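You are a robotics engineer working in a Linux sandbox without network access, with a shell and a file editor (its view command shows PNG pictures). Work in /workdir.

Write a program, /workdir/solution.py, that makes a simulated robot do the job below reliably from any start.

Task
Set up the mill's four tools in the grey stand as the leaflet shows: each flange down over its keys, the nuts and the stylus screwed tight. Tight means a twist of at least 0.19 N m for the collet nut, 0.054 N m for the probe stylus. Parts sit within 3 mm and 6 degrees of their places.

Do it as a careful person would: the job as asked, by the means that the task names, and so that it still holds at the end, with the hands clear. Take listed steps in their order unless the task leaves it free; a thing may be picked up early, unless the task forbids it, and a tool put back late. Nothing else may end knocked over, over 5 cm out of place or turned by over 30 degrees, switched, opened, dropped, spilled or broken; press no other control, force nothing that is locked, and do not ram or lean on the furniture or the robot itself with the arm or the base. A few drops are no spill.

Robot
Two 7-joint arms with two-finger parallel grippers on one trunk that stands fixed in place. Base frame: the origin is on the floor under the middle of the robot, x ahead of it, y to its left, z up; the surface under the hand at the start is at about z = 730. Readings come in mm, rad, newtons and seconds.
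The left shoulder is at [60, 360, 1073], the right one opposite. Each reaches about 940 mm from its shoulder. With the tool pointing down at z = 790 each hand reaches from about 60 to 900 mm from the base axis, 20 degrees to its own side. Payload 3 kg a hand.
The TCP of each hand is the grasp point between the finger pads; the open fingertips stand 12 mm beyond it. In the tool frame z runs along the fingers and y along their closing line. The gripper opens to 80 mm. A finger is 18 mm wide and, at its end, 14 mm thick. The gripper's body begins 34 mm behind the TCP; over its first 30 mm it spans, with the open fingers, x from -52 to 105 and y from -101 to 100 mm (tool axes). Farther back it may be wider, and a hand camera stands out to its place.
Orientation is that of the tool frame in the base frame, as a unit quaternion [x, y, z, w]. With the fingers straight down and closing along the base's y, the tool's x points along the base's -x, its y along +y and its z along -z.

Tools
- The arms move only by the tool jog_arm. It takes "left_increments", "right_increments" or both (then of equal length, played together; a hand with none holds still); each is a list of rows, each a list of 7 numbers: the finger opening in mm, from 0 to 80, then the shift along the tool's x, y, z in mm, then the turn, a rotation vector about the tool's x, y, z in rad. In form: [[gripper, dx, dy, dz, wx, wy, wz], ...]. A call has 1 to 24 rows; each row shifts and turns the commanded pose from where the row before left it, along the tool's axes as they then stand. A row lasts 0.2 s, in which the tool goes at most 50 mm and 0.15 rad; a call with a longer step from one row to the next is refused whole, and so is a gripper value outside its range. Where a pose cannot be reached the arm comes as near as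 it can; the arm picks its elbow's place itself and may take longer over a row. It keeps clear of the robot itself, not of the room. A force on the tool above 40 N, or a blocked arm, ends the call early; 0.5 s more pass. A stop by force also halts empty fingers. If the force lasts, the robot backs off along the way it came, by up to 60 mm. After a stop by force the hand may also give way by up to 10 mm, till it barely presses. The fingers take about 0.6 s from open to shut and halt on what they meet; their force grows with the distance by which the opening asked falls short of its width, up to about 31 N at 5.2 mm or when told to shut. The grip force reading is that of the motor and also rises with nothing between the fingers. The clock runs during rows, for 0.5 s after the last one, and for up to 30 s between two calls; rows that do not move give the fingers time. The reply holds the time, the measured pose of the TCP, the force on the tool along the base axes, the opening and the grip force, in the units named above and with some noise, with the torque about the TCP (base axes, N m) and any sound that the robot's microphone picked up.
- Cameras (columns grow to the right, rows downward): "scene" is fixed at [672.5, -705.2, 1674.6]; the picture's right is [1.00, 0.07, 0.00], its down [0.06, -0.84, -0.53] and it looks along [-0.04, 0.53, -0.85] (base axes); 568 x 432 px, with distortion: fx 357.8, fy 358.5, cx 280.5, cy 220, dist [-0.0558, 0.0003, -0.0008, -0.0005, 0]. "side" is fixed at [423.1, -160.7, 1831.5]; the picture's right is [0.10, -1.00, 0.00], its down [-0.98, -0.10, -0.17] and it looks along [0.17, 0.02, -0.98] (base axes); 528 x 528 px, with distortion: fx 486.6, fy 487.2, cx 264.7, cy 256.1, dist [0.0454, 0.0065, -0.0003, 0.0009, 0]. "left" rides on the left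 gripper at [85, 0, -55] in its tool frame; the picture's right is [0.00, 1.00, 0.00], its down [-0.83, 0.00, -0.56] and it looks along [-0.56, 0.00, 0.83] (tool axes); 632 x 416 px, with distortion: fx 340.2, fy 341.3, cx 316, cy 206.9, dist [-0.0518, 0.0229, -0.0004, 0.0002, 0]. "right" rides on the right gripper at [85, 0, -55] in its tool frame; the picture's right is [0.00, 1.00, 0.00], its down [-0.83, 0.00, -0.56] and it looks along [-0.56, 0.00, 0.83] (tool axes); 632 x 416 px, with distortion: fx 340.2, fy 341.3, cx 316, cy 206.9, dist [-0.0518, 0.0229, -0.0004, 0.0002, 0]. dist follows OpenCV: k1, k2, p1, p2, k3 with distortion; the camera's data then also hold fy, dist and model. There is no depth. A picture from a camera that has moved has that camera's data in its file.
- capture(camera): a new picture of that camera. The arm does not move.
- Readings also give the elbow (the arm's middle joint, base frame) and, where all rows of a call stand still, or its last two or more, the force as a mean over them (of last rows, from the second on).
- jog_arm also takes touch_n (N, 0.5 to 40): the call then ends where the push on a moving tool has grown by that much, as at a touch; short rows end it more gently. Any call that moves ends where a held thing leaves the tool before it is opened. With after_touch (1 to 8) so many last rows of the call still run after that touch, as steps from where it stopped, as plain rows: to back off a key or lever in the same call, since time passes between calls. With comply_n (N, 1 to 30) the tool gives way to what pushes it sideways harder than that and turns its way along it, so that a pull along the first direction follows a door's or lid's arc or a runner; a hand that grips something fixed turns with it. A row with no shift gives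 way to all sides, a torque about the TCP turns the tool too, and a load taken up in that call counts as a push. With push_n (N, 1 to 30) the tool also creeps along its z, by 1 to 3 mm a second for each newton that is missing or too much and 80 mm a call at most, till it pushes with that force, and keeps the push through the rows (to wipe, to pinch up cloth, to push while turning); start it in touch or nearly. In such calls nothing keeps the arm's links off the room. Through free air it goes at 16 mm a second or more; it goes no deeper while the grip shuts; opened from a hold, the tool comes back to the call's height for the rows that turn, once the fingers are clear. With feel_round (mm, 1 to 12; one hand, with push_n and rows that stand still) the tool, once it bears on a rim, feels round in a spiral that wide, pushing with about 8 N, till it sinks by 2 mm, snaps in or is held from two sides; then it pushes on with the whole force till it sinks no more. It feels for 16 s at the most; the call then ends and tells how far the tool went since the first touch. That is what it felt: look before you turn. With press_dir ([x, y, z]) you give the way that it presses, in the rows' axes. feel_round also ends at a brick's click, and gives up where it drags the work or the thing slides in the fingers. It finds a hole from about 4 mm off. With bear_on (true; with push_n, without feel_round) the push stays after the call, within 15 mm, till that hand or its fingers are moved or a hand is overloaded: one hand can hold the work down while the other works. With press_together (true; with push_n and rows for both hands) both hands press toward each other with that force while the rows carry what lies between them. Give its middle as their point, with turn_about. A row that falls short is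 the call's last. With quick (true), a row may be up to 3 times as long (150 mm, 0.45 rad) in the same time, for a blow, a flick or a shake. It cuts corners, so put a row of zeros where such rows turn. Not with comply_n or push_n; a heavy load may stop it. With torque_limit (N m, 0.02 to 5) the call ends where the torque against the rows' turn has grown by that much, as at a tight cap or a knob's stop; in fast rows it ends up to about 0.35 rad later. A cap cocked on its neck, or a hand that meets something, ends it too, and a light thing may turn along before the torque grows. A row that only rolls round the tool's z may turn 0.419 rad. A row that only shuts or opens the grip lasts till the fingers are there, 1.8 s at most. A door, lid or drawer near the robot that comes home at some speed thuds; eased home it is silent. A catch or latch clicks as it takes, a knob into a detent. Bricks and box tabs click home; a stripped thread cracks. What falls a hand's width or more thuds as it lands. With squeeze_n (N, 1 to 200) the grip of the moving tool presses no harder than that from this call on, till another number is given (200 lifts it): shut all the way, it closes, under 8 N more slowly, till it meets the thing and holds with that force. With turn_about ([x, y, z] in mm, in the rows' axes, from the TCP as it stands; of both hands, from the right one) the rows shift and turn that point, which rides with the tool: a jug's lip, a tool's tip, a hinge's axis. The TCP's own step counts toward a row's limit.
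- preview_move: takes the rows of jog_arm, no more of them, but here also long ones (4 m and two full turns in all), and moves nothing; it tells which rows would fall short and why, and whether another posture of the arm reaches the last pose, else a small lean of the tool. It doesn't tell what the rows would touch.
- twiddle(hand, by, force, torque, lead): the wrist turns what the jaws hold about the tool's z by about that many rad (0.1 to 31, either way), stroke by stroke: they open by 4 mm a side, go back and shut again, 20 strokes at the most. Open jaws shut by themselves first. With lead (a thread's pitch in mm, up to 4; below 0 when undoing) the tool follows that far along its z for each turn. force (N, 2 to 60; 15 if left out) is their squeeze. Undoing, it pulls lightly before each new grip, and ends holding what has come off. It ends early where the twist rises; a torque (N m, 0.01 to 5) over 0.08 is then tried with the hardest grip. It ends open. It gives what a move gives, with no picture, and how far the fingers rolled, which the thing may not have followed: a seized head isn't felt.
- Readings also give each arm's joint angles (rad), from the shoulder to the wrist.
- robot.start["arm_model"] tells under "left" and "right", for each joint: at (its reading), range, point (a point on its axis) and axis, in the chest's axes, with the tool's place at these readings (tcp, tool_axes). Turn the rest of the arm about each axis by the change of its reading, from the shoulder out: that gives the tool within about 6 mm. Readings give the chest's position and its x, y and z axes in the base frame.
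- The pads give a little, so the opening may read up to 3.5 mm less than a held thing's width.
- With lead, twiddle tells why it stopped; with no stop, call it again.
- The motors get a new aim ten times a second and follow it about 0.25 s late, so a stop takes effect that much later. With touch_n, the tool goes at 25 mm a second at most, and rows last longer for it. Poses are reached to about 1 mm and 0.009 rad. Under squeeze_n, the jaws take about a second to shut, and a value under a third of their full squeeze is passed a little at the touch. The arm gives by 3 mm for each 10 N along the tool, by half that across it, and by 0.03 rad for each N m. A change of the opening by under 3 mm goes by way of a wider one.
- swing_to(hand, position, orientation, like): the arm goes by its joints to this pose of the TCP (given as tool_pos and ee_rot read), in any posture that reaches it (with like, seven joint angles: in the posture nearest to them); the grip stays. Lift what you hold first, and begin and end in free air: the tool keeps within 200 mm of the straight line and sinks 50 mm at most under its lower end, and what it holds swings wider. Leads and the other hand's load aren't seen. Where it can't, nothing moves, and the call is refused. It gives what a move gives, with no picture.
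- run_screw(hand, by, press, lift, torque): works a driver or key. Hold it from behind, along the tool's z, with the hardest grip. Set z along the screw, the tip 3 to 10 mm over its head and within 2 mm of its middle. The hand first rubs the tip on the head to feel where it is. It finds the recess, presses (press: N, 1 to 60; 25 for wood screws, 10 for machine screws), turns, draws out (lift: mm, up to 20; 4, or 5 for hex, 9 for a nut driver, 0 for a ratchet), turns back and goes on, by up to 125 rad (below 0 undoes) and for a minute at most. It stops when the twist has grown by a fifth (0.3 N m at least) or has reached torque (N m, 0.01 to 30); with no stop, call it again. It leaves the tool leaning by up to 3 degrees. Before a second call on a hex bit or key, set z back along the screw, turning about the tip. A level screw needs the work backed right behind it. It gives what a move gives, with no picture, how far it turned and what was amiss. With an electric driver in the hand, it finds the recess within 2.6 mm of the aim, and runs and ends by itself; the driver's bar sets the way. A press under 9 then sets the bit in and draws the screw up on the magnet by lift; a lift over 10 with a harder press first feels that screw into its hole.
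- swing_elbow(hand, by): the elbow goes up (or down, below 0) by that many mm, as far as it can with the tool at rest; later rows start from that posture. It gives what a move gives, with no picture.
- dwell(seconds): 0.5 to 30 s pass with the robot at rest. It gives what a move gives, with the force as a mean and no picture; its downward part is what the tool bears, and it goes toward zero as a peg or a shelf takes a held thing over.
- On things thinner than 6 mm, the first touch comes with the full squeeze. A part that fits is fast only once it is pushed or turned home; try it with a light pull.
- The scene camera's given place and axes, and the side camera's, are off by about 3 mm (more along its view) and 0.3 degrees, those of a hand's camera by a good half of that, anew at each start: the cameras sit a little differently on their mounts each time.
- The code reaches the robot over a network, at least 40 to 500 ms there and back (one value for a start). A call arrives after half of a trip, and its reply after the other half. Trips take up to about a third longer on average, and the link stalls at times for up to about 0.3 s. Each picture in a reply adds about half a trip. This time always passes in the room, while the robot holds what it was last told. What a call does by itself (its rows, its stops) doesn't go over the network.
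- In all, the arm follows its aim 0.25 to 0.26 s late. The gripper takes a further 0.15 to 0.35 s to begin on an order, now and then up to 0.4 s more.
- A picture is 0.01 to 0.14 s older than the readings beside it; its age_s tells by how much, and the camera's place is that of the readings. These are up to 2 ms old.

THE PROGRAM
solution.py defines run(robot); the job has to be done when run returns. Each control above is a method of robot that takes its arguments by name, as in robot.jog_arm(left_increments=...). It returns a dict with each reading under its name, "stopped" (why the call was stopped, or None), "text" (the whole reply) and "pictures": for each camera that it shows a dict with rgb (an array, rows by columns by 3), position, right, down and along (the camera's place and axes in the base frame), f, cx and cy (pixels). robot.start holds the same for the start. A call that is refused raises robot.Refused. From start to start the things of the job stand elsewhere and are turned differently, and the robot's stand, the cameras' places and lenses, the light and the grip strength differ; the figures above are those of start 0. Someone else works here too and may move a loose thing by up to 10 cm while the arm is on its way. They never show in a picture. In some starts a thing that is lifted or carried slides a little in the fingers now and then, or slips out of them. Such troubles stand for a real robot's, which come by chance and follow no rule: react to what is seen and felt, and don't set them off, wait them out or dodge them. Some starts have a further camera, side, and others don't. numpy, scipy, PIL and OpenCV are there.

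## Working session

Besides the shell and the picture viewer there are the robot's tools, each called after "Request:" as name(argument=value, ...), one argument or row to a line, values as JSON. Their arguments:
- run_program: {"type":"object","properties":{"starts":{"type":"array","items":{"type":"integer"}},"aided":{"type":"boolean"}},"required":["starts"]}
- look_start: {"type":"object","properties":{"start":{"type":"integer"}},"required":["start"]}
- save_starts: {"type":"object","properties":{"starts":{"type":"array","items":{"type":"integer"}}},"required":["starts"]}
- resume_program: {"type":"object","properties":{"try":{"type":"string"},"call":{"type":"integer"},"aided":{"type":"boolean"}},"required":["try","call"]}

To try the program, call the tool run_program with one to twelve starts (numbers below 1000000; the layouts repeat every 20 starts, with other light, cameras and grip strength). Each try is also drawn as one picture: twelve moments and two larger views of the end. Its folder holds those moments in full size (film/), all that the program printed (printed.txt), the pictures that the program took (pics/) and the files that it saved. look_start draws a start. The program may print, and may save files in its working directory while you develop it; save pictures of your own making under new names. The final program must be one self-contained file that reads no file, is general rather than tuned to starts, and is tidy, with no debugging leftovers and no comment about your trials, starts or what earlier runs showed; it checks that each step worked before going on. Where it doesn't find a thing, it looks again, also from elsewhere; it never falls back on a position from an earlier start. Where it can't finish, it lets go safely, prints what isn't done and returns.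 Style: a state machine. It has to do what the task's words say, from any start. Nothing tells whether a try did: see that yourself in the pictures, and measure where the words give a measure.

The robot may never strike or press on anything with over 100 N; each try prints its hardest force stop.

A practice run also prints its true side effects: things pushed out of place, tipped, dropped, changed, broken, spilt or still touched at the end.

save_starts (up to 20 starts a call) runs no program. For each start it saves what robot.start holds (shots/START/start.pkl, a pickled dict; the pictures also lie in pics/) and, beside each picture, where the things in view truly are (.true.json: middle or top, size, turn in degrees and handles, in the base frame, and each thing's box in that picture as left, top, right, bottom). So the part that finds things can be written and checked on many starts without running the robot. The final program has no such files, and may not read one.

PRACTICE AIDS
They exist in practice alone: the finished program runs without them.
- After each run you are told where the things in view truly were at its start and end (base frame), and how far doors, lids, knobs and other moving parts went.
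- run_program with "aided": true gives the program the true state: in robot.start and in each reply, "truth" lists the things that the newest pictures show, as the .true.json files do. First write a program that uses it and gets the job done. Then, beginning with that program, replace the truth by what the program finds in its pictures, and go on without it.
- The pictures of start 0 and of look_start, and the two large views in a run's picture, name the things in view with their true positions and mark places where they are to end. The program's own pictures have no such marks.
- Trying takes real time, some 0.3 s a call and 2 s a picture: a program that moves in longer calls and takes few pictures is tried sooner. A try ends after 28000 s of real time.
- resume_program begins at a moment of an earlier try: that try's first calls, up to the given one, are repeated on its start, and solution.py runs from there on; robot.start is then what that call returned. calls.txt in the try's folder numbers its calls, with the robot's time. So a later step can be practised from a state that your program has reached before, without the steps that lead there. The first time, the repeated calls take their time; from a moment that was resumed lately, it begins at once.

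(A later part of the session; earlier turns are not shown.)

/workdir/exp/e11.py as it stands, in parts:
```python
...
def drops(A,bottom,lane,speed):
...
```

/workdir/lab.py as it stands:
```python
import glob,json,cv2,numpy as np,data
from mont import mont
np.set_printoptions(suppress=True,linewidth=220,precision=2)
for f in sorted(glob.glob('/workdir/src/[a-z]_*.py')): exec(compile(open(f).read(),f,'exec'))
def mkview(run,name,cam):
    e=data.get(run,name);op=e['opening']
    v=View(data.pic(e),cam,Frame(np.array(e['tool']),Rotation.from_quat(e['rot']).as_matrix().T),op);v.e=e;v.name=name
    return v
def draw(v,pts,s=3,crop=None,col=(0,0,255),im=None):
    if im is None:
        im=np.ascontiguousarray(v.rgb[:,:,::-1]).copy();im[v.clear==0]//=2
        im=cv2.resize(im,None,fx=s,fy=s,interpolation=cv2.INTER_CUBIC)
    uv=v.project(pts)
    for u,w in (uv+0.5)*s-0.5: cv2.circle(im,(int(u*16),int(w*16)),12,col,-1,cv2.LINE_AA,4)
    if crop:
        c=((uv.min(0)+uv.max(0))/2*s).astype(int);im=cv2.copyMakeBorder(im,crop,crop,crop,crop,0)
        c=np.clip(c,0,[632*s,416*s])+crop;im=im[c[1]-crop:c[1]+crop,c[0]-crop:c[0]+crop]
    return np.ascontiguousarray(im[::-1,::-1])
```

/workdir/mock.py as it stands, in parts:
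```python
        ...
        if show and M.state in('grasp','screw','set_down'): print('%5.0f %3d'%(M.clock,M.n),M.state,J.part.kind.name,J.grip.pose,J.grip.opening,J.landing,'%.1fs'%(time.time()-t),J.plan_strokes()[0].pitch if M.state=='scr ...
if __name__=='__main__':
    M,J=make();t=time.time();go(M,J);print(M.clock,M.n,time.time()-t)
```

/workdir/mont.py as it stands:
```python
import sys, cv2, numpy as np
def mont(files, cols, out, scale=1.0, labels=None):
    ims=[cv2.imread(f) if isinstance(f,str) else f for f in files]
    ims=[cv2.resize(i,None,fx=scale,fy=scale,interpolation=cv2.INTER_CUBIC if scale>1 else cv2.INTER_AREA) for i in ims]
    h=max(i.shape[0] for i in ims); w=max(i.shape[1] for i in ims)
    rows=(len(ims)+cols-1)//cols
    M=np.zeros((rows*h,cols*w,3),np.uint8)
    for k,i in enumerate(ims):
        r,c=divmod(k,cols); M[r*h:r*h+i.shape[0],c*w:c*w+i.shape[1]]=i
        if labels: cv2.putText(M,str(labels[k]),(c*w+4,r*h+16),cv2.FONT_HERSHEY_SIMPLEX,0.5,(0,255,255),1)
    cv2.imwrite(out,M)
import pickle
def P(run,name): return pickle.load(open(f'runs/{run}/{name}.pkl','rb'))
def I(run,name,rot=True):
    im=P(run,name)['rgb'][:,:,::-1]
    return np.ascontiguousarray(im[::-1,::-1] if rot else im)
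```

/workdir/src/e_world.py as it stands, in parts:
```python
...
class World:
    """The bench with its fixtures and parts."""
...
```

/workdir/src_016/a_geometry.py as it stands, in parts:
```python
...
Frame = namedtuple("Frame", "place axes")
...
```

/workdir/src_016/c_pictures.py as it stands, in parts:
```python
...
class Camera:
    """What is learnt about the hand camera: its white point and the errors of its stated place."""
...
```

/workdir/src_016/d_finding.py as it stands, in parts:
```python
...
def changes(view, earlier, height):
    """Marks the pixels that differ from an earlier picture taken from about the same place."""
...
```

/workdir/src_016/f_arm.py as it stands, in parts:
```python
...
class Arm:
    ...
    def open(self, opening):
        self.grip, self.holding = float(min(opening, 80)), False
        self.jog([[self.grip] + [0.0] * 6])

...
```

Request:
run_program(
  starts=[0,2,4,7,8,9],
  aided=true,
)

```text
start 0: the program ran to its end; ended at 201 s after 109 calls; force stops 0; side effects: none; picture: runs/019_start0/film.png
truly, at the start (base frame, mm): collet chuck middle [559.0, 173.0, 808.0], turned -65.0 degrees; large collet middle [547.0, -512.0, 763.0], turned -90.0 degrees; end mill middle [667.0, -446.0, 771.0], turned -90.0 degrees; collet chuck middle [559.0, 91.0, 808.0], turned -125.0 degrees; medium collet middle [547.0, -570.0, 763.0], turned -90.0 degrees; chamfer mill middle [667.0, -490.0, 769.0], turned -90.0 degrees; collet chuck middle [641.0, 91.0, 808.0], turned -30.0 degrees; small collet middle [547.0, -454.0, 763.0], turned -90.0 degrees; twist drill middle [667.0, -534.0, 774.0], turned -90.0 degrees; touch probe middle [641.0, 173.0, 818.0], turned -75.0 degrees; collet nut middle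 [602.0, -449.0, 766.0], turned -93.0 degrees; collet nut middle [596.0, -516.0, 766.0], turned -90.0 degrees; collet nut middle [607.0, -576.0, 766.0], turned -90.0 degrees; probe stylus middle [667.0, -578.0, 771.0], turned -90.0 degrees; toe strap middle [581.0, 433.0, 737.0], turned 3.0 degrees; setting block middle [730.0, 418.0, 748.0], turned 0.0 degrees
truly, at the end (base frame, mm): collet chuck middle [670.0, -231.0, 808.0], turned -90.0 degrees; large collet middle [547.0, -512.0, 763.0], turned -90.0 degrees; end mill middle [667.0, -446.0, 771.0], turned -90.0 degrees; collet chuck middle [670.0, -149.0, 808.0], turned -90.0 degrees; medium collet middle [547.0, -570.0, 763.0], turned -90.0 degrees; chamfer mill middle [667.0, -490.0, 769.0], turned -90.0 degrees; collet chuck middle [670.0, -67.0, 808.0], turned -90.0 degrees; small collet middle [547.0, -454.0, 763.0], turned -90.0 degrees; twist drill middle [667.0, -534.0, 774.0], turned -90.0 degrees; touch probe middle [549.0, -83.0, 762.0], turned -6.0 degrees; collet nut middle [602.0, -449.0, 766.0], turned -93.0 degrees; collet nut middle [596.0, -516.0, 766.0], turned -90.0 degrees; collet nut middle [607.0, -576.0, 766.0], turned -90.0 degrees; probe stylus middle [667.0, -578.0, 771.0], turned -90.0 degrees; toe strap middle [581.0, 505.0, 737.0], turned -2.0 degrees; toe strap middle [581.0, 433.0, 737.0], turned 3.0 degrees
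Traceback (most recent call last):
  File "solution.py", line 1776, in _MAIN
    st=st()
  File "solution.py", line 1749, in _carry
    return _carry0(s)
  File "solution.py", line 1685, in g
    try: r=f(s,*a,**k)
           ~^^^^^^^^^^
  File "solution.py", line 1486, in carry
    self.travel(*lane * int(np.linalg.norm((here.place - centre)[:2]) > 60), over)
    ~~~~~~~~~~~^^^^^^^^^^^^^^^^^^^^^^^^^^^^^^^^^^^^^^^^^^^^^^^^^^^^^^^^^^^^^^^^^^^
  File "solution.py", line 1242, in travel
    arm.move(poses[1:])
    ~~~~~~~~^^^^^^^^^^^
  File "solution.py", line 988, in move
    stop = self.play(poses, **options)
  File "solution.py", line 1755, in _play
    return _play0(s,poses,*a,**k)
  File "solution.py", line 974, in play
    self.check_hold(stop)
    ~~~~~~~~~~~~~~~^^^^^^
  File "solution.py", line 984, in check_hold
    raise Dropped("it slipped out of the fingers")
<run_path>.Dropped: it slipped out of the fingers

During handling of the above exception, another exception occurred:

Traceback (most recent call last):
  File "solution.py", line 1734, in run
    try: _MAIN(J)
         ~~~~~^^^
  File "solution.py", line 1787, in _MAIN
    print(p.kind.name,p.pocket,_INJ['frac'],_INJ['where'],'->',[(x['centre'],x['tilt']) for x in T[:1]+T[1:][-1:]])
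                               ~~~~^^^^^^^^
KeyError: 'frac'

clock 201.0 calls 109 pictures 28

start 2: the program ran to its end; ended at 171 s after 88 calls; force stops 0; side effects: none; picture: runs/019_start2/film.png
truly, at the start (base frame, mm): collet chuck middle [559.0, 173.0, 808.0], turned -65.0 degrees; large collet middle [547.0, -512.0, 763.0], turned -90.0 degrees; end mill middle [667.0, -446.0, 771.0], turned -90.0 degrees; collet chuck middle [559.0, 91.0, 808.0], turned -125.0 degrees; medium collet middle [547.0, -570.0, 763.0], turned -90.0 degrees; chamfer mill middle [667.0, -490.0, 769.0], turned -90.0 degrees; collet chuck middle [641.0, 91.0, 808.0], turned -30.0 degrees; small collet middle [547.0, -454.0, 763.0], turned -90.0 degrees; twist drill middle [667.0, -534.0, 774.0], turned -90.0 degrees; touch probe middle [641.0, 173.0, 818.0], turned -75.0 degrees; collet nut middle [617.0, -449.0, 766.0], turned -92.0 degrees; collet nut middle [619.0, -512.0, 766.0], turned -84.0 degrees; collet nut middle [616.0, -582.0, 766.0], turned -94.0 degrees; probe stylus middle [667.0, -578.0, 771.0], turned -90.0 degrees; toe strap middle [581.0, 433.0, 737.0], turned 3.0 degrees; setting block middle [730.0, 418.0, 748.0], turned 0.0 degrees
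truly, at the end (base frame, mm): collet chuck middle [565.0, -230.0, 803.0], turned -90.0 degrees; large collet middle [547.0, -512.0, 763.0], turned -90.0 degrees; end mill middle [667.0, -446.0, 771.0], turned -90.0 degrees; collet chuck middle [670.0, -148.0, 808.0], turned -90.0 degrees; medium collet middle [547.0, -570.0, 763.0], turned -90.0 degrees; chamfer mill middle [667.0, -490.0, 769.0], turned -90.0 degrees; collet chuck middle [670.0, -67.0, 808.0], turned -90.0 degrees; small collet middle [547.0, -454.0, 763.0], turned -90.0 degrees; twist drill middle [667.0, -534.0, 774.0], turned -90.0 degrees; touch probe middle [641.0, 173.0, 818.0], turned -75.0 degrees; collet nut middle [617.0, -449.0, 766.0], turned -92.0 degrees; collet nut middle [619.0, -512.0, 766.0], turned -84.0 degrees; collet nut middle [616.0, -582.0, 766.0], turned -94.0 degrees; probe stylus middle [667.0, -578.0, 771.0], turned -90.0 degrees; toe strap middle [581.0, 505.0, 737.0], turned -2.0 degrees; toe strap middle [581.0, 433.0, 737.0], turned 3.0 degrees
Traceback (most recent call last):
  File "solution.py", line 1776, in _MAIN
    st=st()
  File "solution.py", line 1749, in _carry
    return _carry0(s)
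  File "solution.py", line 1685, in g
    try: r=f(s,*a,**k)
           ~^^^^^^^^^^
  File "solution.py", line 1486, in carry
    self.travel(*lane * int(np.linalg.norm((here.place - centre)[:2]) > 60), over)
    ~~~~~~~~~~~^^^^^^^^^^^^^^^^^^^^^^^^^^^^^^^^^^^^^^^^^^^^^^^^^^^^^^^^^^^^^^^^^^^
  File "solution.py", line 1242, in travel
    arm.move(poses[1:])
    ~~~~~~~~^^^^^^^^^^^
  File "solution.py", line 988, in move
    stop = self.play(poses, **options)
  File "solution.py", line 1755, in _play
    return _play0(s,poses,*a,**k)
  File "solution.py", line 974, in play
    self.check_hold(stop)
    ~~~~~~~~~~~~~~~^^^^^^
  File "solution.py", line 984, in check_hold
    raise Dropped("it slipped out of the fingers")
<run_path>.Dropped: it slipped out of the fingers

During handling of the above exception, another exception occurred:

Traceback (most recent call last):
  File "solution.py", line 1734, in run
    try: _MAIN(J)
         ~~~~~^^^
  File "solution.py", line 1787, in _MAIN
    print(p.kind.name,p.pocket,_INJ['frac'],_INJ['where'],'->',[(x['centre'],x['tilt']) for x in T[:1]+T[1:][-1:]])
                               ~~~~^^^^^^^^
KeyError: 'frac'

clock 171.1 calls 88 pictures 24

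start 4: the program ran to its end; ended at 741 s after 413 calls; force stops 0; side effects: none; picture: runs/019_start4/film.png
truly, at the start (base frame, mm): collet chuck middle [559.0, 173.0, 808.0], turned -65.0 degrees; large collet middle [547.0, -512.0, 763.0], turned -90.0 degrees; end mill middle [667.0, -446.0, 771.0], turned -90.0 degrees; collet chuck middle [559.0, 91.0, 808.0], turned -125.0 degrees; medium collet middle [547.0, -570.0, 763.0], turned -90.0 degrees; chamfer mill middle [667.0, -490.0, 769.0], turned -90.0 degrees; collet chuck middle [641.0, 91.0, 808.0], turned -30.0 degrees; small collet middle [547.0, -454.0, 763.0], turned -90.0 degrees; twist drill middle [667.0, -534.0, 774.0], turned -90.0 degrees; touch probe middle [641.0, 173.0, 818.0], turned -75.0 degrees; collet nut middle [607.0, -448.0, 766.0], turned -90.0 degrees; collet nut middle [607.0, -512.0, 766.0], turned -90.0 degrees; collet nut middle [599.0, -571.0, 766.0], turned -91.0 degrees; probe stylus middle [667.0, -578.0, 771.0], turned -90.0 degrees; setting block middle [730.0, 418.0, 748.0], turned 0.0 degrees; toe strap middle [581.0, 433.0, 737.0], turned 3.0 degrees
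truly, at the end (base frame, mm): collet chuck middle [670.0, -230.0, 808.0], turned -90.0 degrees; large collet middle [509.0, -343.0, 747.0], turned -110.0 degrees; end mill middle [603.0, -68.0, 738.0], turned -89.0 degrees; collet chuck middle [670.0, -148.0, 808.0], turned -90.0 degrees; medium collet middle [467.0, -406.0, 742.0], turned -100.0 degrees; chamfer mill middle [575.0, -484.0, 760.0], turned 132.0 degrees; collet chuck middle [670.0, -66.0, 808.0], turned -90.0 degrees; small collet middle [506.0, -232.0, 747.0], turned -113.0 degrees; twist drill middle [555.0, -269.0, 734.0], turned -16.0 degrees; touch probe middle [670.0, -314.0, 818.0], turned -89.0 degrees; collet nut middle [438.0, -451.0, 742.0], turned -148.0 degrees; collet nut middle [549.0, -147.0, 742.0], turned -31.0 degrees; collet nut middle [474.0, -496.0, 742.0], turned -110.0 degrees; probe stylus middle [540.0, -323.0, 737.0], turned -103.0 degrees; toe strap middle [581.0, 505.0, 737.0], turned -2.0 degrees; toe strap middle [581.0, 433.0, 737.0], turned 3.0 degrees
red collet 0 10/27 [ 509.3 -304.1  779.7] -> [([509.0, -343.0, 747.0], 0)]
green collet 1 6/26 [ 509.5 -457.4  803.9] -> [([467.0, -406.0, 742.0], 83)]
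blue collet 2 15/23 [ 530.7 -230.6  806.1] -> [([507.0, -232.0, 747.0], 0)]
end mill 0 25/28 [643.6 -66.6 973.5] -> [([603.0, -68.0, 738.0], 90)]
chamfer mill 1 3/27 [ 582.8 -489.9  854. ] -> [([575.0, -484.0, 760.0], 90)]
drill 2 19/29 [ 524.3 -276.   832.9] -> [([555.0, -269.0, 734.0], 90)]
nut 0 7/32 [ 506.4 -433.1  796.6] -> [([449.0, -459.0, 742.0], 180)]
nut 1 22/30 [ 564.5 -147.4  885.6] -> [([549.0, -147.0, 742.0], 0)]
nut 2 6/24 [ 508.8 -484.4  804.6] -> [([474.0, -496.0, 742.0], 180)]
stylus 3 17/25 [ 536.6 -313.3  816.3] -> [([540.0, -323.0, 737.0], 90)]
clock 740.6 calls 413 pictures 124

start 7: the program ran to its end; ended at 85 s after 44 calls; force stops 0; side effects: none; picture: runs/019_start7/film.png
truly, at the start (base frame, mm): collet chuck middle [559.0, 173.0, 808.0], turned -65.0 degrees; large collet middle [547.0, -512.0, 763.0], turned -90.0 degrees; end mill middle [667.0, -446.0, 771.0], turned -90.0 degrees; collet chuck middle [559.0, 91.0, 808.0], turned -125.0 degrees; medium collet middle [547.0, -570.0, 763.0], turned -90.0 degrees; chamfer mill middle [667.0, -490.0, 769.0], turned -90.0 degrees; collet chuck middle [641.0, 91.0, 808.0], turned -30.0 degrees; small collet middle [547.0, -454.0, 763.0], turned -90.0 degrees; twist drill middle [667.0, -534.0, 774.0], turned -90.0 degrees; touch probe middle [641.0, 173.0, 818.0], turned -75.0 degrees; collet nut middle [601.0, -446.0, 766.0], turned -89.0 degrees; collet nut middle [601.0, -508.0, 766.0], turned -96.0 degrees; collet nut middle [600.0, -583.0, 766.0], turned -92.0 degrees; probe stylus middle [667.0, -578.0, 771.0], turned -90.0 degrees; toe strap middle [581.0, 433.0, 737.0], turned 3.0 degrees; setting block middle [730.0, 418.0, 748.0], turned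 0.0 degrees
truly, at the end (base frame, mm): collet chuck middle [559.0, 173.0, 808.0], turned -65.0 degrees; large collet middle [547.0, -512.0, 763.0], turned -90.0 degrees; end mill middle [667.0, -446.0, 771.0], turned -90.0 degrees; collet chuck middle [559.0, 91.0, 808.0], turned -125.0 degrees; medium collet middle [547.0, -570.0, 763.0], turned -90.0 degrees; chamfer mill middle [667.0, -490.0, 769.0], turned -90.0 degrees; collet chuck middle [640.0, 91.0, 808.0], turned -23.0 degrees; small collet middle [547.0, -454.0, 763.0], turned -90.0 degrees; twist drill middle [667.0, -534.0, 774.0], turned -90.0 degrees; touch probe middle [641.0, 173.0, 818.0], turned -75.0 degrees; collet nut middle [601.0, -446.0, 766.0], turned -89.0 degrees; collet nut middle [601.0, -508.0, 766.0], turned -96.0 degrees; collet nut middle [600.0, -583.0, 766.0], turned -92.0 degrees; probe stylus middle [667.0, -578.0, 771.0], turned -90.0 degrees; toe strap middle [581.0, 505.0, 737.0], turned -2.0 degrees; toe strap middle [581.0, 433.0, 737.0], turned 3.0 degrees
Traceback (most recent call last):
  File "solution.py", line 1776, in _MAIN
    st=st()
  File "solution.py", line 1685, in g
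    try: r=f(s,*a,**k)
           ~^^^^^^^^^^
  File "solution.py", line 1471, in lift
    if arm.feel(self.surroundings(3).above(arm.pose.raised(8), arm.opening, 8, self.load), 22):
       ~~~~~~~~^^^^^^^^^^^^^^^^^^^^^^^^^^^^^^^^^^^^^^^^^^^^^^^^^^^^^^^^^^^^^^^^^^^^^^^^^^^^^^^
  File "solution.py", line 994, in feel
    stop = self.play(between(self.pose, pose, stride), touch_n=force)
  File "solution.py", line 1755, in _play
    return _play0(s,poses,*a,**k)
  File "solution.py", line 974, in play
    self.check_hold(stop)
    ~~~~~~~~~~~~~~~^^^^^^
  File "solution.py", line 984, in check_hold
    raise Dropped("it slipped out of the fingers")
<run_path>.Dropped: it slipped out of the fingers

During handling of the above exception, another exception occurred:

Traceback (most recent call last):
  File "solution.py", line 1734, in run
    try: _MAIN(J)
         ~~~~~^^^
  File "solution.py", line 1787, in _MAIN
    print(p.kind.name,p.pocket,_INJ['frac'],_INJ['where'],'->',[(x['centre'],x['tilt']) for x in T[:1]+T[1:][-1:]])
                               ~~~~^^^^^^^^
KeyError: 'frac'

clock 84.6 calls 44 pictures 16

start 8: the program ran to its end; ended at 798 s after 390 calls; force stops 0; side effects: tl nut0 on the floor; picture: runs/019_start8/film.png
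truly, at the start (base frame, mm): collet chuck middle [559.0, 173.0, 808.0], turned -65.0 degrees; large collet middle [547.0, -512.0, 763.0], turned -90.0 degrees; end mill middle [667.0, -446.0, 771.0], turned -90.0 degrees; collet chuck middle [559.0, 91.0, 808.0], turned -125.0 degrees; medium collet middle [547.0, -570.0, 763.0], turned -90.0 degrees; chamfer mill middle [667.0, -490.0, 769.0], turned -90.0 degrees; collet chuck middle [641.0, 91.0, 808.0], turned -30.0 degrees; small collet middle [547.0, -454.0, 763.0], turned -90.0 degrees; twist drill middle [667.0, -534.0, 774.0], turned -90.0 degrees; touch probe middle [641.0, 173.0, 818.0], turned -75.0 degrees; collet nut middle [610.0, -445.0, 766.0], turned -90.0 degrees; collet nut middle [602.0, -513.0, 766.0], turned -89.0 degrees; collet nut middle [614.0, -575.0, 766.0], turned -80.0 degrees; probe stylus middle [667.0, -578.0, 771.0], turned -90.0 degrees; toe strap middle [581.0, 433.0, 737.0], turned 3.0 degrees; setting block middle [730.0, 418.0, 748.0], turned 0.0 degrees
truly, at the end (base frame, mm): collet chuck middle [670.0, -231.0, 808.0], turned -91.0 degrees; large collet middle [617.0, -66.0, 747.0], turned -110.0 degrees; end mill middle [539.0, -379.0, 738.0], turned -19.0 degrees; collet chuck middle [670.0, -149.0, 808.0], turned -91.0 degrees; medium collet middle [484.0, -582.0, 742.0], turned -98.0 degrees; chamfer mill middle [481.0, -368.0, 736.0], turned -80.0 degrees; collet chuck middle [670.0, -67.0, 808.0], turned -90.0 degrees; small collet middle [510.0, -346.0, 747.0], turned -114.0 degrees; twist drill middle [617.0, -256.0, 734.0], turned 14.0 degrees; touch probe middle [670.0, -314.0, 818.0], turned -90.0 degrees; collet nut middle [430.0, -65.0, 12.0], turned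 -114.0 degrees; collet nut middle [529.0, -245.0, 742.0], turned 27.0 degrees; collet nut middle [449.0, -374.0, 749.0], turned -120.0 degrees; probe stylus middle [548.0, -511.0, 759.0], turned 172.0 degrees; toe strap middle [581.0, 505.0, 737.0], turned -2.0 degrees; toe strap middle [581.0, 433.0, 737.0], turned 3.0 degrees
red collet 0 24/27 [635.1 -67.  931.4] -> [([617.0, -66.0, 747.0], 0)]
green collet 1 3/26 [ 509.3 -541.9  803.6] -> [([484.0, -582.0, 742.0], 83)]
blue collet 2 8/21 [ 510.7 -330.1  780.4] -> [([511.0, -348.0, 747.0], 0)]
end mill 0 8/30 [ 523.3 -397.2  839.5] -> [([522.0, -374.0, 738.0], 90)]
chamfer mill 1 9/29 [ 521.9 -404.5  828.7] -> [([483.0, -373.0, 736.0], 90)]
drill 2 16/28 [ 525.3 -306.9  815. ] -> [([527.0, -277.0, 734.0], 90)]
nut 0 23/28 [616.1 -66.7 950.8] -> [([430.0, -65.0, 12.0], 180)]
nut 1 13/31 [ 506.4 -295.8  813.7] -> [([430.0, -65.0, 12.0], 180), ([529.0, -245.0, 742.0], 180)]
nut 2 11/29 [ 506.9 -400.6  811.7] -> [([430.0, -65.0, 12.0], 180), ([449.0, -374.0, 749.0], 157)]
stylus 3 7/24 [ 514.4 -489.8  792.3] -> [([548.0, -511.0, 759.0], 96)]
clock 797.9 calls 390 pictures 114

start 9: the program ran to its end; ended at 830 s after 398 calls; force stops 0; side effects: tl bit1 on the floor; picture: runs/019_start9/film.png
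truly, at the start (base frame, mm): collet chuck middle [559.0, 173.0, 808.0], turned -65.0 degrees; large collet middle [547.0, -512.0, 763.0], turned -90.0 degrees; end mill middle [667.0, -446.0, 771.0], turned -90.0 degrees; collet chuck middle [559.0, 91.0, 808.0], turned -125.0 degrees; medium collet middle [547.0, -570.0, 763.0], turned -90.0 degrees; chamfer mill middle [667.0, -490.0, 769.0], turned -90.0 degrees; collet chuck middle [641.0, 91.0, 808.0], turned -30.0 degrees; small collet middle [547.0, -454.0, 763.0], turned -90.0 degrees; twist drill middle [667.0, -534.0, 774.0], turned -90.0 degrees; touch probe middle [641.0, 173.0, 818.0], turned -75.0 degrees; collet nut middle [613.0, -444.0, 766.0], turned -88.0 degrees; collet nut middle [619.0, -511.0, 766.0], turned -93.0 degrees; collet nut middle [607.0, -579.0, 766.0], turned -92.0 degrees; probe stylus middle [667.0, -578.0, 771.0], turned -90.0 degrees; toe strap middle [581.0, 433.0, 737.0], turned 3.0 degrees; setting block middle [730.0, 418.0, 748.0], turned 0.0 degrees
truly, at the end (base frame, mm): collet chuck middle [670.0, -231.0, 808.0], turned -91.0 degrees; large collet middle [588.0, -75.0, 742.0], turned -112.0 degrees; end mill middle [542.0, -282.0, 738.0], turned 166.0 degrees; collet chuck middle [670.0, -150.0, 808.0], turned -91.0 degrees; medium collet middle [519.0, -155.0, 747.0], turned -110.0 degrees; chamfer mill middle [415.0, -297.0, 6.0], turned 133.0 degrees; collet chuck middle [670.0, -68.0, 808.0], turned -89.0 degrees; small collet middle [512.0, -300.0, 747.0], turned -112.0 degrees; twist drill middle [559.0, -173.0, 734.0], turned -25.0 degrees; touch probe middle [670.0, -313.0, 818.0], turned -90.0 degrees; collet nut middle [515.0, -188.0, 742.0],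 turned -80.0 degrees; collet nut middle [820.0, -223.0, 742.0], turned 81.0 degrees; collet nut middle [909.0, -370.0, 742.0], turned -122.0 degrees; probe stylus middle [511.0, -339.0, 737.0], turned -175.0 degrees; toe strap middle [581.0, 505.0, 737.0], turned -2.0 degrees; toe strap middle [581.0, 433.0, 737.0], turned 3.0 degrees
red collet 0 21/27 [573.4 -67.4 857.8] -> [([588.0, -75.0, 742.0], 83)]
green collet 1 18/26 [ 529.3 -149.6  804.6] -> [([518.0, -160.0, 747.0], 0)]
blue collet 2 10/21 [ 509.6 -280.6  780.9] -> [([512.0, -301.0, 747.0], 0)]
end mill 0 13/34 [ 523.  -296.2  842.4] -> [([542.0, -282.0, 738.0], 90)]
chamfer mill 1 14/28 [ 520.5 -251.   828.3] -> [([519.0, -221.0, 736.0], 90)]
drill 2 19/26 [ 548.1 -230.9  879.7] -> [([559.0, -173.0, 734.0], 90)]
nut 0 15/31 [ 507.3 -160.9  802.4] -> [([515.0, -188.0, 742.0], 0)]
nut 1 29/30 [ 671. -150.  969.] -> [([815.0, -225.0, 742.0], 180)]
nut 2 26/27 [ 674.8 -230.7  973.1] -> [([909.0, -370.0, 742.0], 180)]
stylus 3 13/23 [ 515.9 -341.8  795.1] -> [([511.0, -339.0, 737.0], 90)]
clock 830.2 calls 398 pictures 116
```

```bash
cd /workdir && cat data.py; cat > t_ch.py <<'E'
from lab import *
import pickle,sys
def load(run):
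    refs,snaps=pickle.load(open(f'runs/{run}/snaps.pkl','rb'));d=pickle.loads(snaps[-1])
    cam=Camera();vars(cam).update(d['camera']);W=World();W.bench=d['bench']
    for f,x in zip((W.stand,W.rack,W.tray),d['fx']): f.frame=Frame(*x)
    R=[mkview(run,str(k),cam) for k in (0,1,2,7,8)]
    return cam,W,R,[pickle.loads(s) for s in snaps]
if __name__=='__main__':
    run=sys.argv[1];cam,W,R,S=load(run);first=int(sys.argv[2]) if len(sys.argv)>2 else pickle.load(open(f'runs/{run}/drops.pkl','rb'))[5]['refs']
    ims=[]
    for k,r in enumerate(R[:4]):
        v=mkview(run,str(first+k),cam);m=changes(v,r,750)
        a=np.ascontiguousarray(v.rgb[::-1,::-1,::-1]);b=a.copy();b[m[::-1,::-1]>0]=(255,0,255);ims+=[a,b]
    mont(ims,2,'v/ch.png',1.0)
E
python t_ch.py 019_start8
```

```text
import json,glob,cv2,numpy as np
from mont import mont
def load(run):
    L=json.load(open(f'runs/{run}/log.json'))
    F=sorted(glob.glob(f'runs/{run}/pics/*_right.png'),key=lambda f:int(f.split('/')[-1].split('_')[0]))
    F=[f for f in F if not f.split('/')[-1].startswith('000')]
    assert len(F)==len(L),(len(F),len(L))
    out=[]
    for e,f in zip(L,F): e['file']=f;out.append(e)
    return out
def pic(e):
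    c=json.load(open(e['file'][:-4]+'.json'));c['rgb']=cv2.imread(e['file'])[:,:,::-1].copy()
    for k in('position','right','down','along','dist'): c[k]=np.array(c[k],float)
    return c
_c={}
def get(run,name):
    if run not in _c: _c[run]=load(run)
    return [e for e in _c[run] if e['name']==name][0]
def im(run,name): return np.ascontiguousarray(cv2.imread(get(run,name)['file'])[::-1,::-1])
```

View /workdir/v/ch.png

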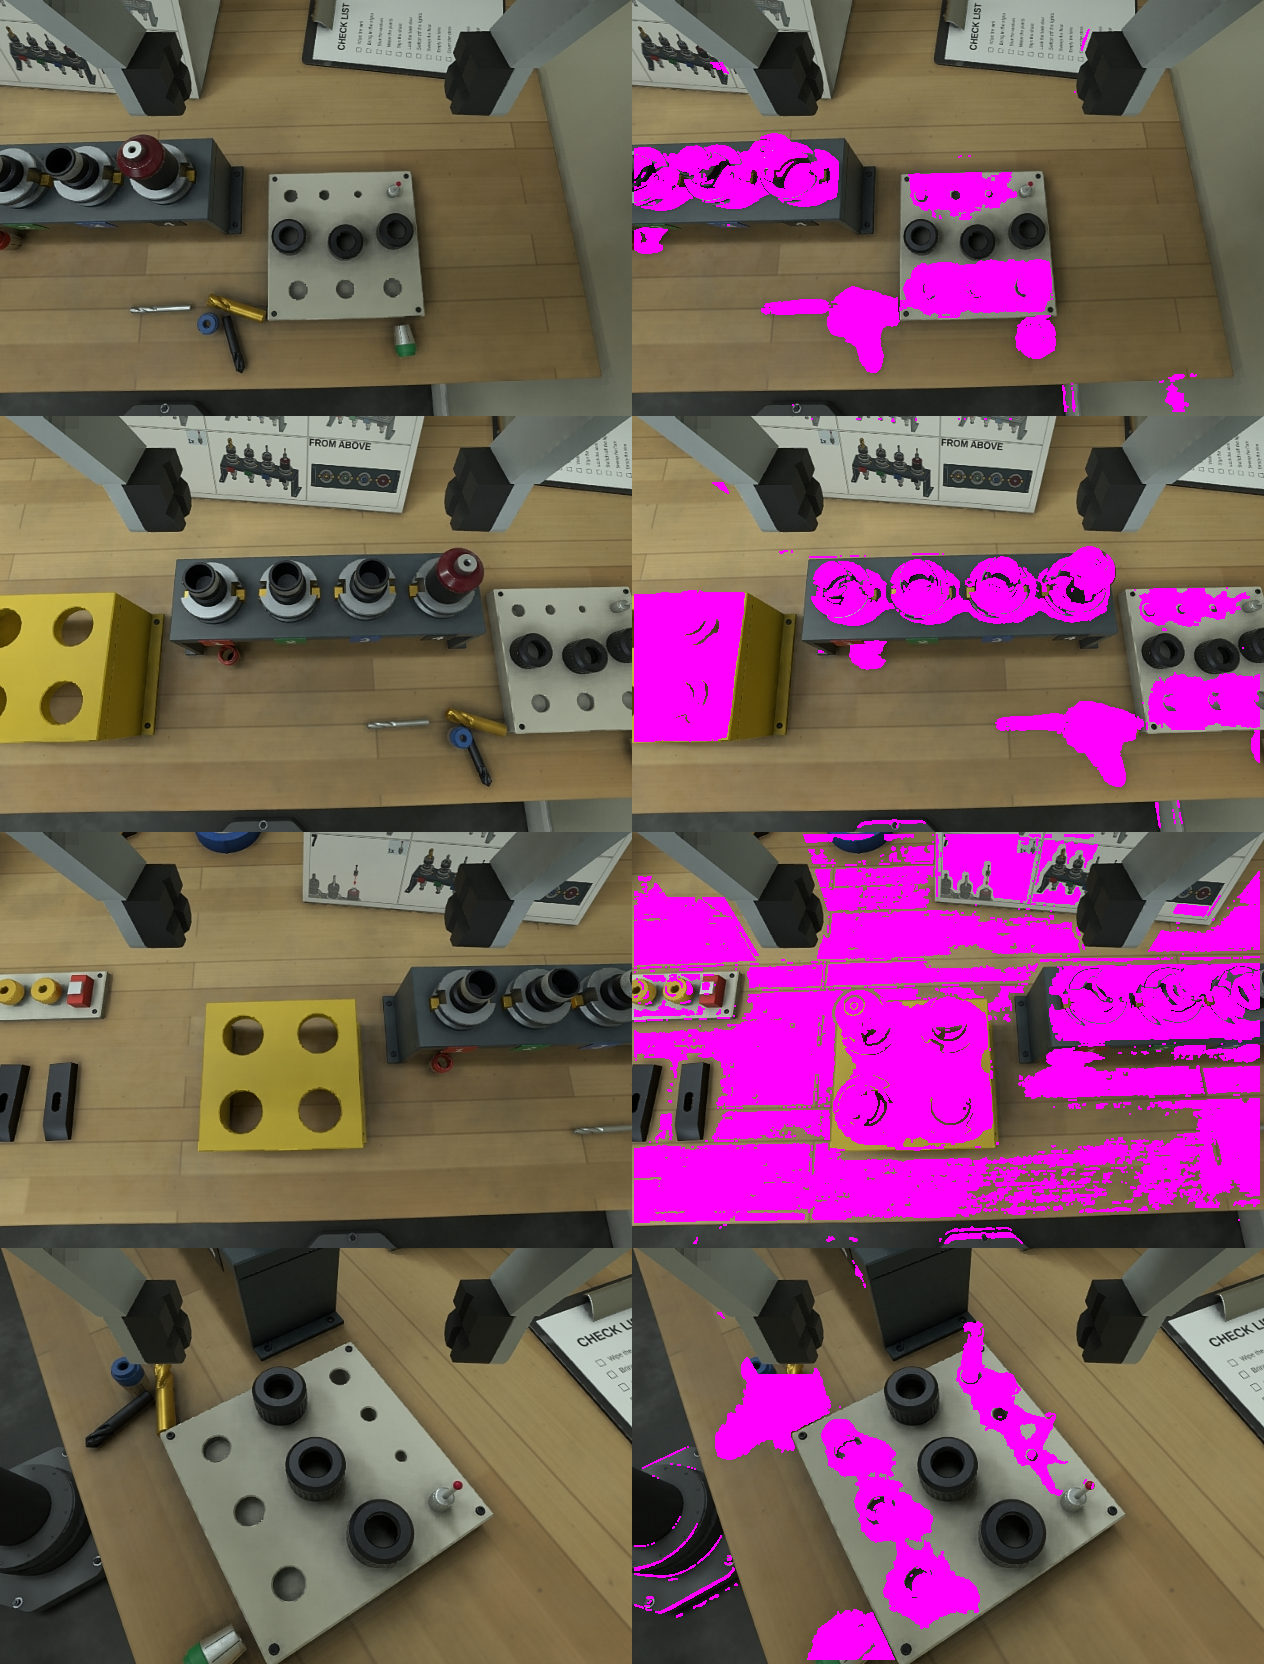

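```bash
cd /workdir && sed -n 160,168p runs/016_start13/log.txt | cut -c1-330; python - <<'E'
import pickle,json,glob
s,C=pickle.load(open('runs/016_start13/calls.pkl','rb'))
n=0
for name,k,r in C:
    if isinstance(r,dict) and 'out of reach' in r['text']:
        print([l for l in r['text'].split('\n') if 'reach' in l],len(k['right_increments']),r['stopped']);n+=1
        if n>2:break
L=[]
for f in sorted(glob.glob('shots/*/pics/*scene.true.json')):
    T=json.load(open(f));T=T if isinstance(T,list) else T.get('things',T)
    L+=[(tuple(x['centre']),x['yaw']) for x in T if x['name']=='leaflet']
print(L)
E
grep -A1 "STATE lift ('probe'" runs/016_start{2,8}/log.txt | cut -c1-200
```

```text
    252.4 #106 picture 33
  SEEN False centre [ 837.8 -375.   792.1] foot z 839.2 tilt 130.0 bearing -23 slot 115.0 TRUE [670.0, -149.0, 808.0] yaw -91.0 tilt 0 z [735.0, 882.0]
    257.2 #107 12  [ 822.8 -101.6  922.7] yaw 22 p -0 F [-0.6, 0.4, -0.2] Tz 0.02 op 80.0 j7 -0.04 ['right hand out of reach, approached as far as the arm can: row 8 (row 8: the arm is stretched; short by 10.0 m']
  TROUBLE Trouble('the arm was stopped (blocked)')
 257.2 #107 STATE recover ('chuck', 2) att 5
    258.3 #108 1  [ 822.6 -101.8  922.4] yaw 22 p -0 F [0.4, -0.6, -0.9] Tz 0.0 op 80.0 j7 -0.04 
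    259.9 #109 1  [ 821.3 -101.2  931. ] yaw 22 p 0 F [0.1, -0.2, -0.2] Tz 0.01 op 80.0 j7 -0.044 
 259.9 #109 STATE locate ('chuck', 2) att 6
    261.1 #110 4  [ 821.3 -101.2  931.2] yaw 22 p 0 F [-0.1, 0.5, 0.0] Tz 0.02 op 80.0 j7 -0.044 ['right hand out of reach, approached as far as the arm can: row 1 (row 1: the arm is stretched; short by 33.0 m']
['right hand out of reach, approached as far as the arm can: row 8 (row 8: the arm is stretched; short by 10.0 mm and 0.017 rad)'] 12 None
['right hand out of reach, approached as far as the arm can: row 1 (row 1: the arm is stretched; short by 33.0 mm and 0.07 rad)'] 4 None
['right hand out of reach, approached as far as the arm can: row 1 (row 1: the arm is stretched; short by 36.0 mm and 0.07 rad)'] 4 None
[((887.0, -76.0, 863.0), -110.0), ((960.0, -155.0, 863.0), -79.0), ((894.0, -107.0, 863.0), -86.0)]
runs/016_start2/log.txt: 182.7 #97 STATE lift ('probe', 3) att 1
runs/016_start2/log.txt-    187.4 #98 20 {'touch_n': 22} [640.9 173.6 973.2] yaw 30 p -0 F [-0.1, -0.6, -10.0] Tz 0.02 op 43.1 j7 0.265 
--
runs/016_start8/log.txt: 206.7 #96 STATE lift ('probe', 3) att 1
runs/016_start8/log.txt-    211.6 #97 20 {'touch_n': 22} [641.6 173.  970.9] yaw 29 p -0 F [-0.3, -1.1, -9.9] Tz 0.02 op 43.3 j7 0.274 
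```

```bash
cd /workdir && python - <<'E'
import json,glob,numpy as np
L={}
for f in sorted(glob.glob('shots/*/pics/*.true.json')):
    T=json.load(open(f));T=T if isinstance(T,list) else T.get('things',T)
    for x in T:
        if x['name']=='leaflet': L[int(f.split('/')[1])]=(x['centre'],x['yaw'])
for f in glob.glob('runs/01[169]_*/log.json'):
    for e in json.load(open(f))[:4]:
        for x in e['truth']:
            if x['name']=='leaflet': L[int(f.split('start')[1].split('/')[0])]=(x['centre'],x['yaw'])
for k,(c,y) in sorted(L.items()):
    u=np.array([np.cos(np.radians(y)),np.sin(np.radians(y))]);n=np.array([-u[1],u[0]]);n*=np.sign(n[0])
    print(k,c,y,[np.round(np.array(c[:2])-96*n+s*210*u) for s in(-1,1)])
E
```

```text
0 [950.0, -120.0, 863.0] -80.0 [array([819.,  70.]), array([ 892., -343.])]
1 [994.0, -110.0, 863.0] -88.0 [array([891.,  97.]), array([ 905., -323.])]
2 [944.0, -162.0, 863.0] -93.0 [array([859.,  53.]), array([ 837., -367.])]
3 [934.0, -97.0, 863.0] -81.0 [array([806.,  95.]), array([ 872., -319.])]
4 [990.0, -114.0, 863.0] -92.0 [array([901.,  99.]), array([ 887., -321.])]
5 [960.0, -155.0, 863.0] -79.0 [array([826.,  33.]), array([ 906., -379.])]
6 [894.0, -107.0, 863.0] -86.0 [array([784.,  96.]), array([ 813., -323.])]
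7 [928.0, -121.0, 863.0] -93.0 [array([843.,  94.]), array([ 821., -326.])]
8 [946.0, -111.0, 863.0] -97.0 [array([876., 109.]), array([ 825., -308.])]
9 [921.0, -89.0, 863.0] -83.0 [array([800., 108.]), array([ 851., -309.])]
10 [964.0, -183.0, 863.0] -94.0 [array([883.,  33.]), array([ 854., -386.])]
11 [956.0, -112.0, 863.0] -89.0 [array([856.,  96.]), array([ 864., -324.])]
12 [972.0, -208.0, 863.0] -82.0 [array([848., -13.]), array([ 906., -429.])]
13 [931.0, -189.0, 863.0] -84.0 [array([814.,  10.]), array([ 857., -408.])]
17 [887.0, -76.0, 863.0] -110.0 [array([869., 154.]), array([ 725., -241.])]
```

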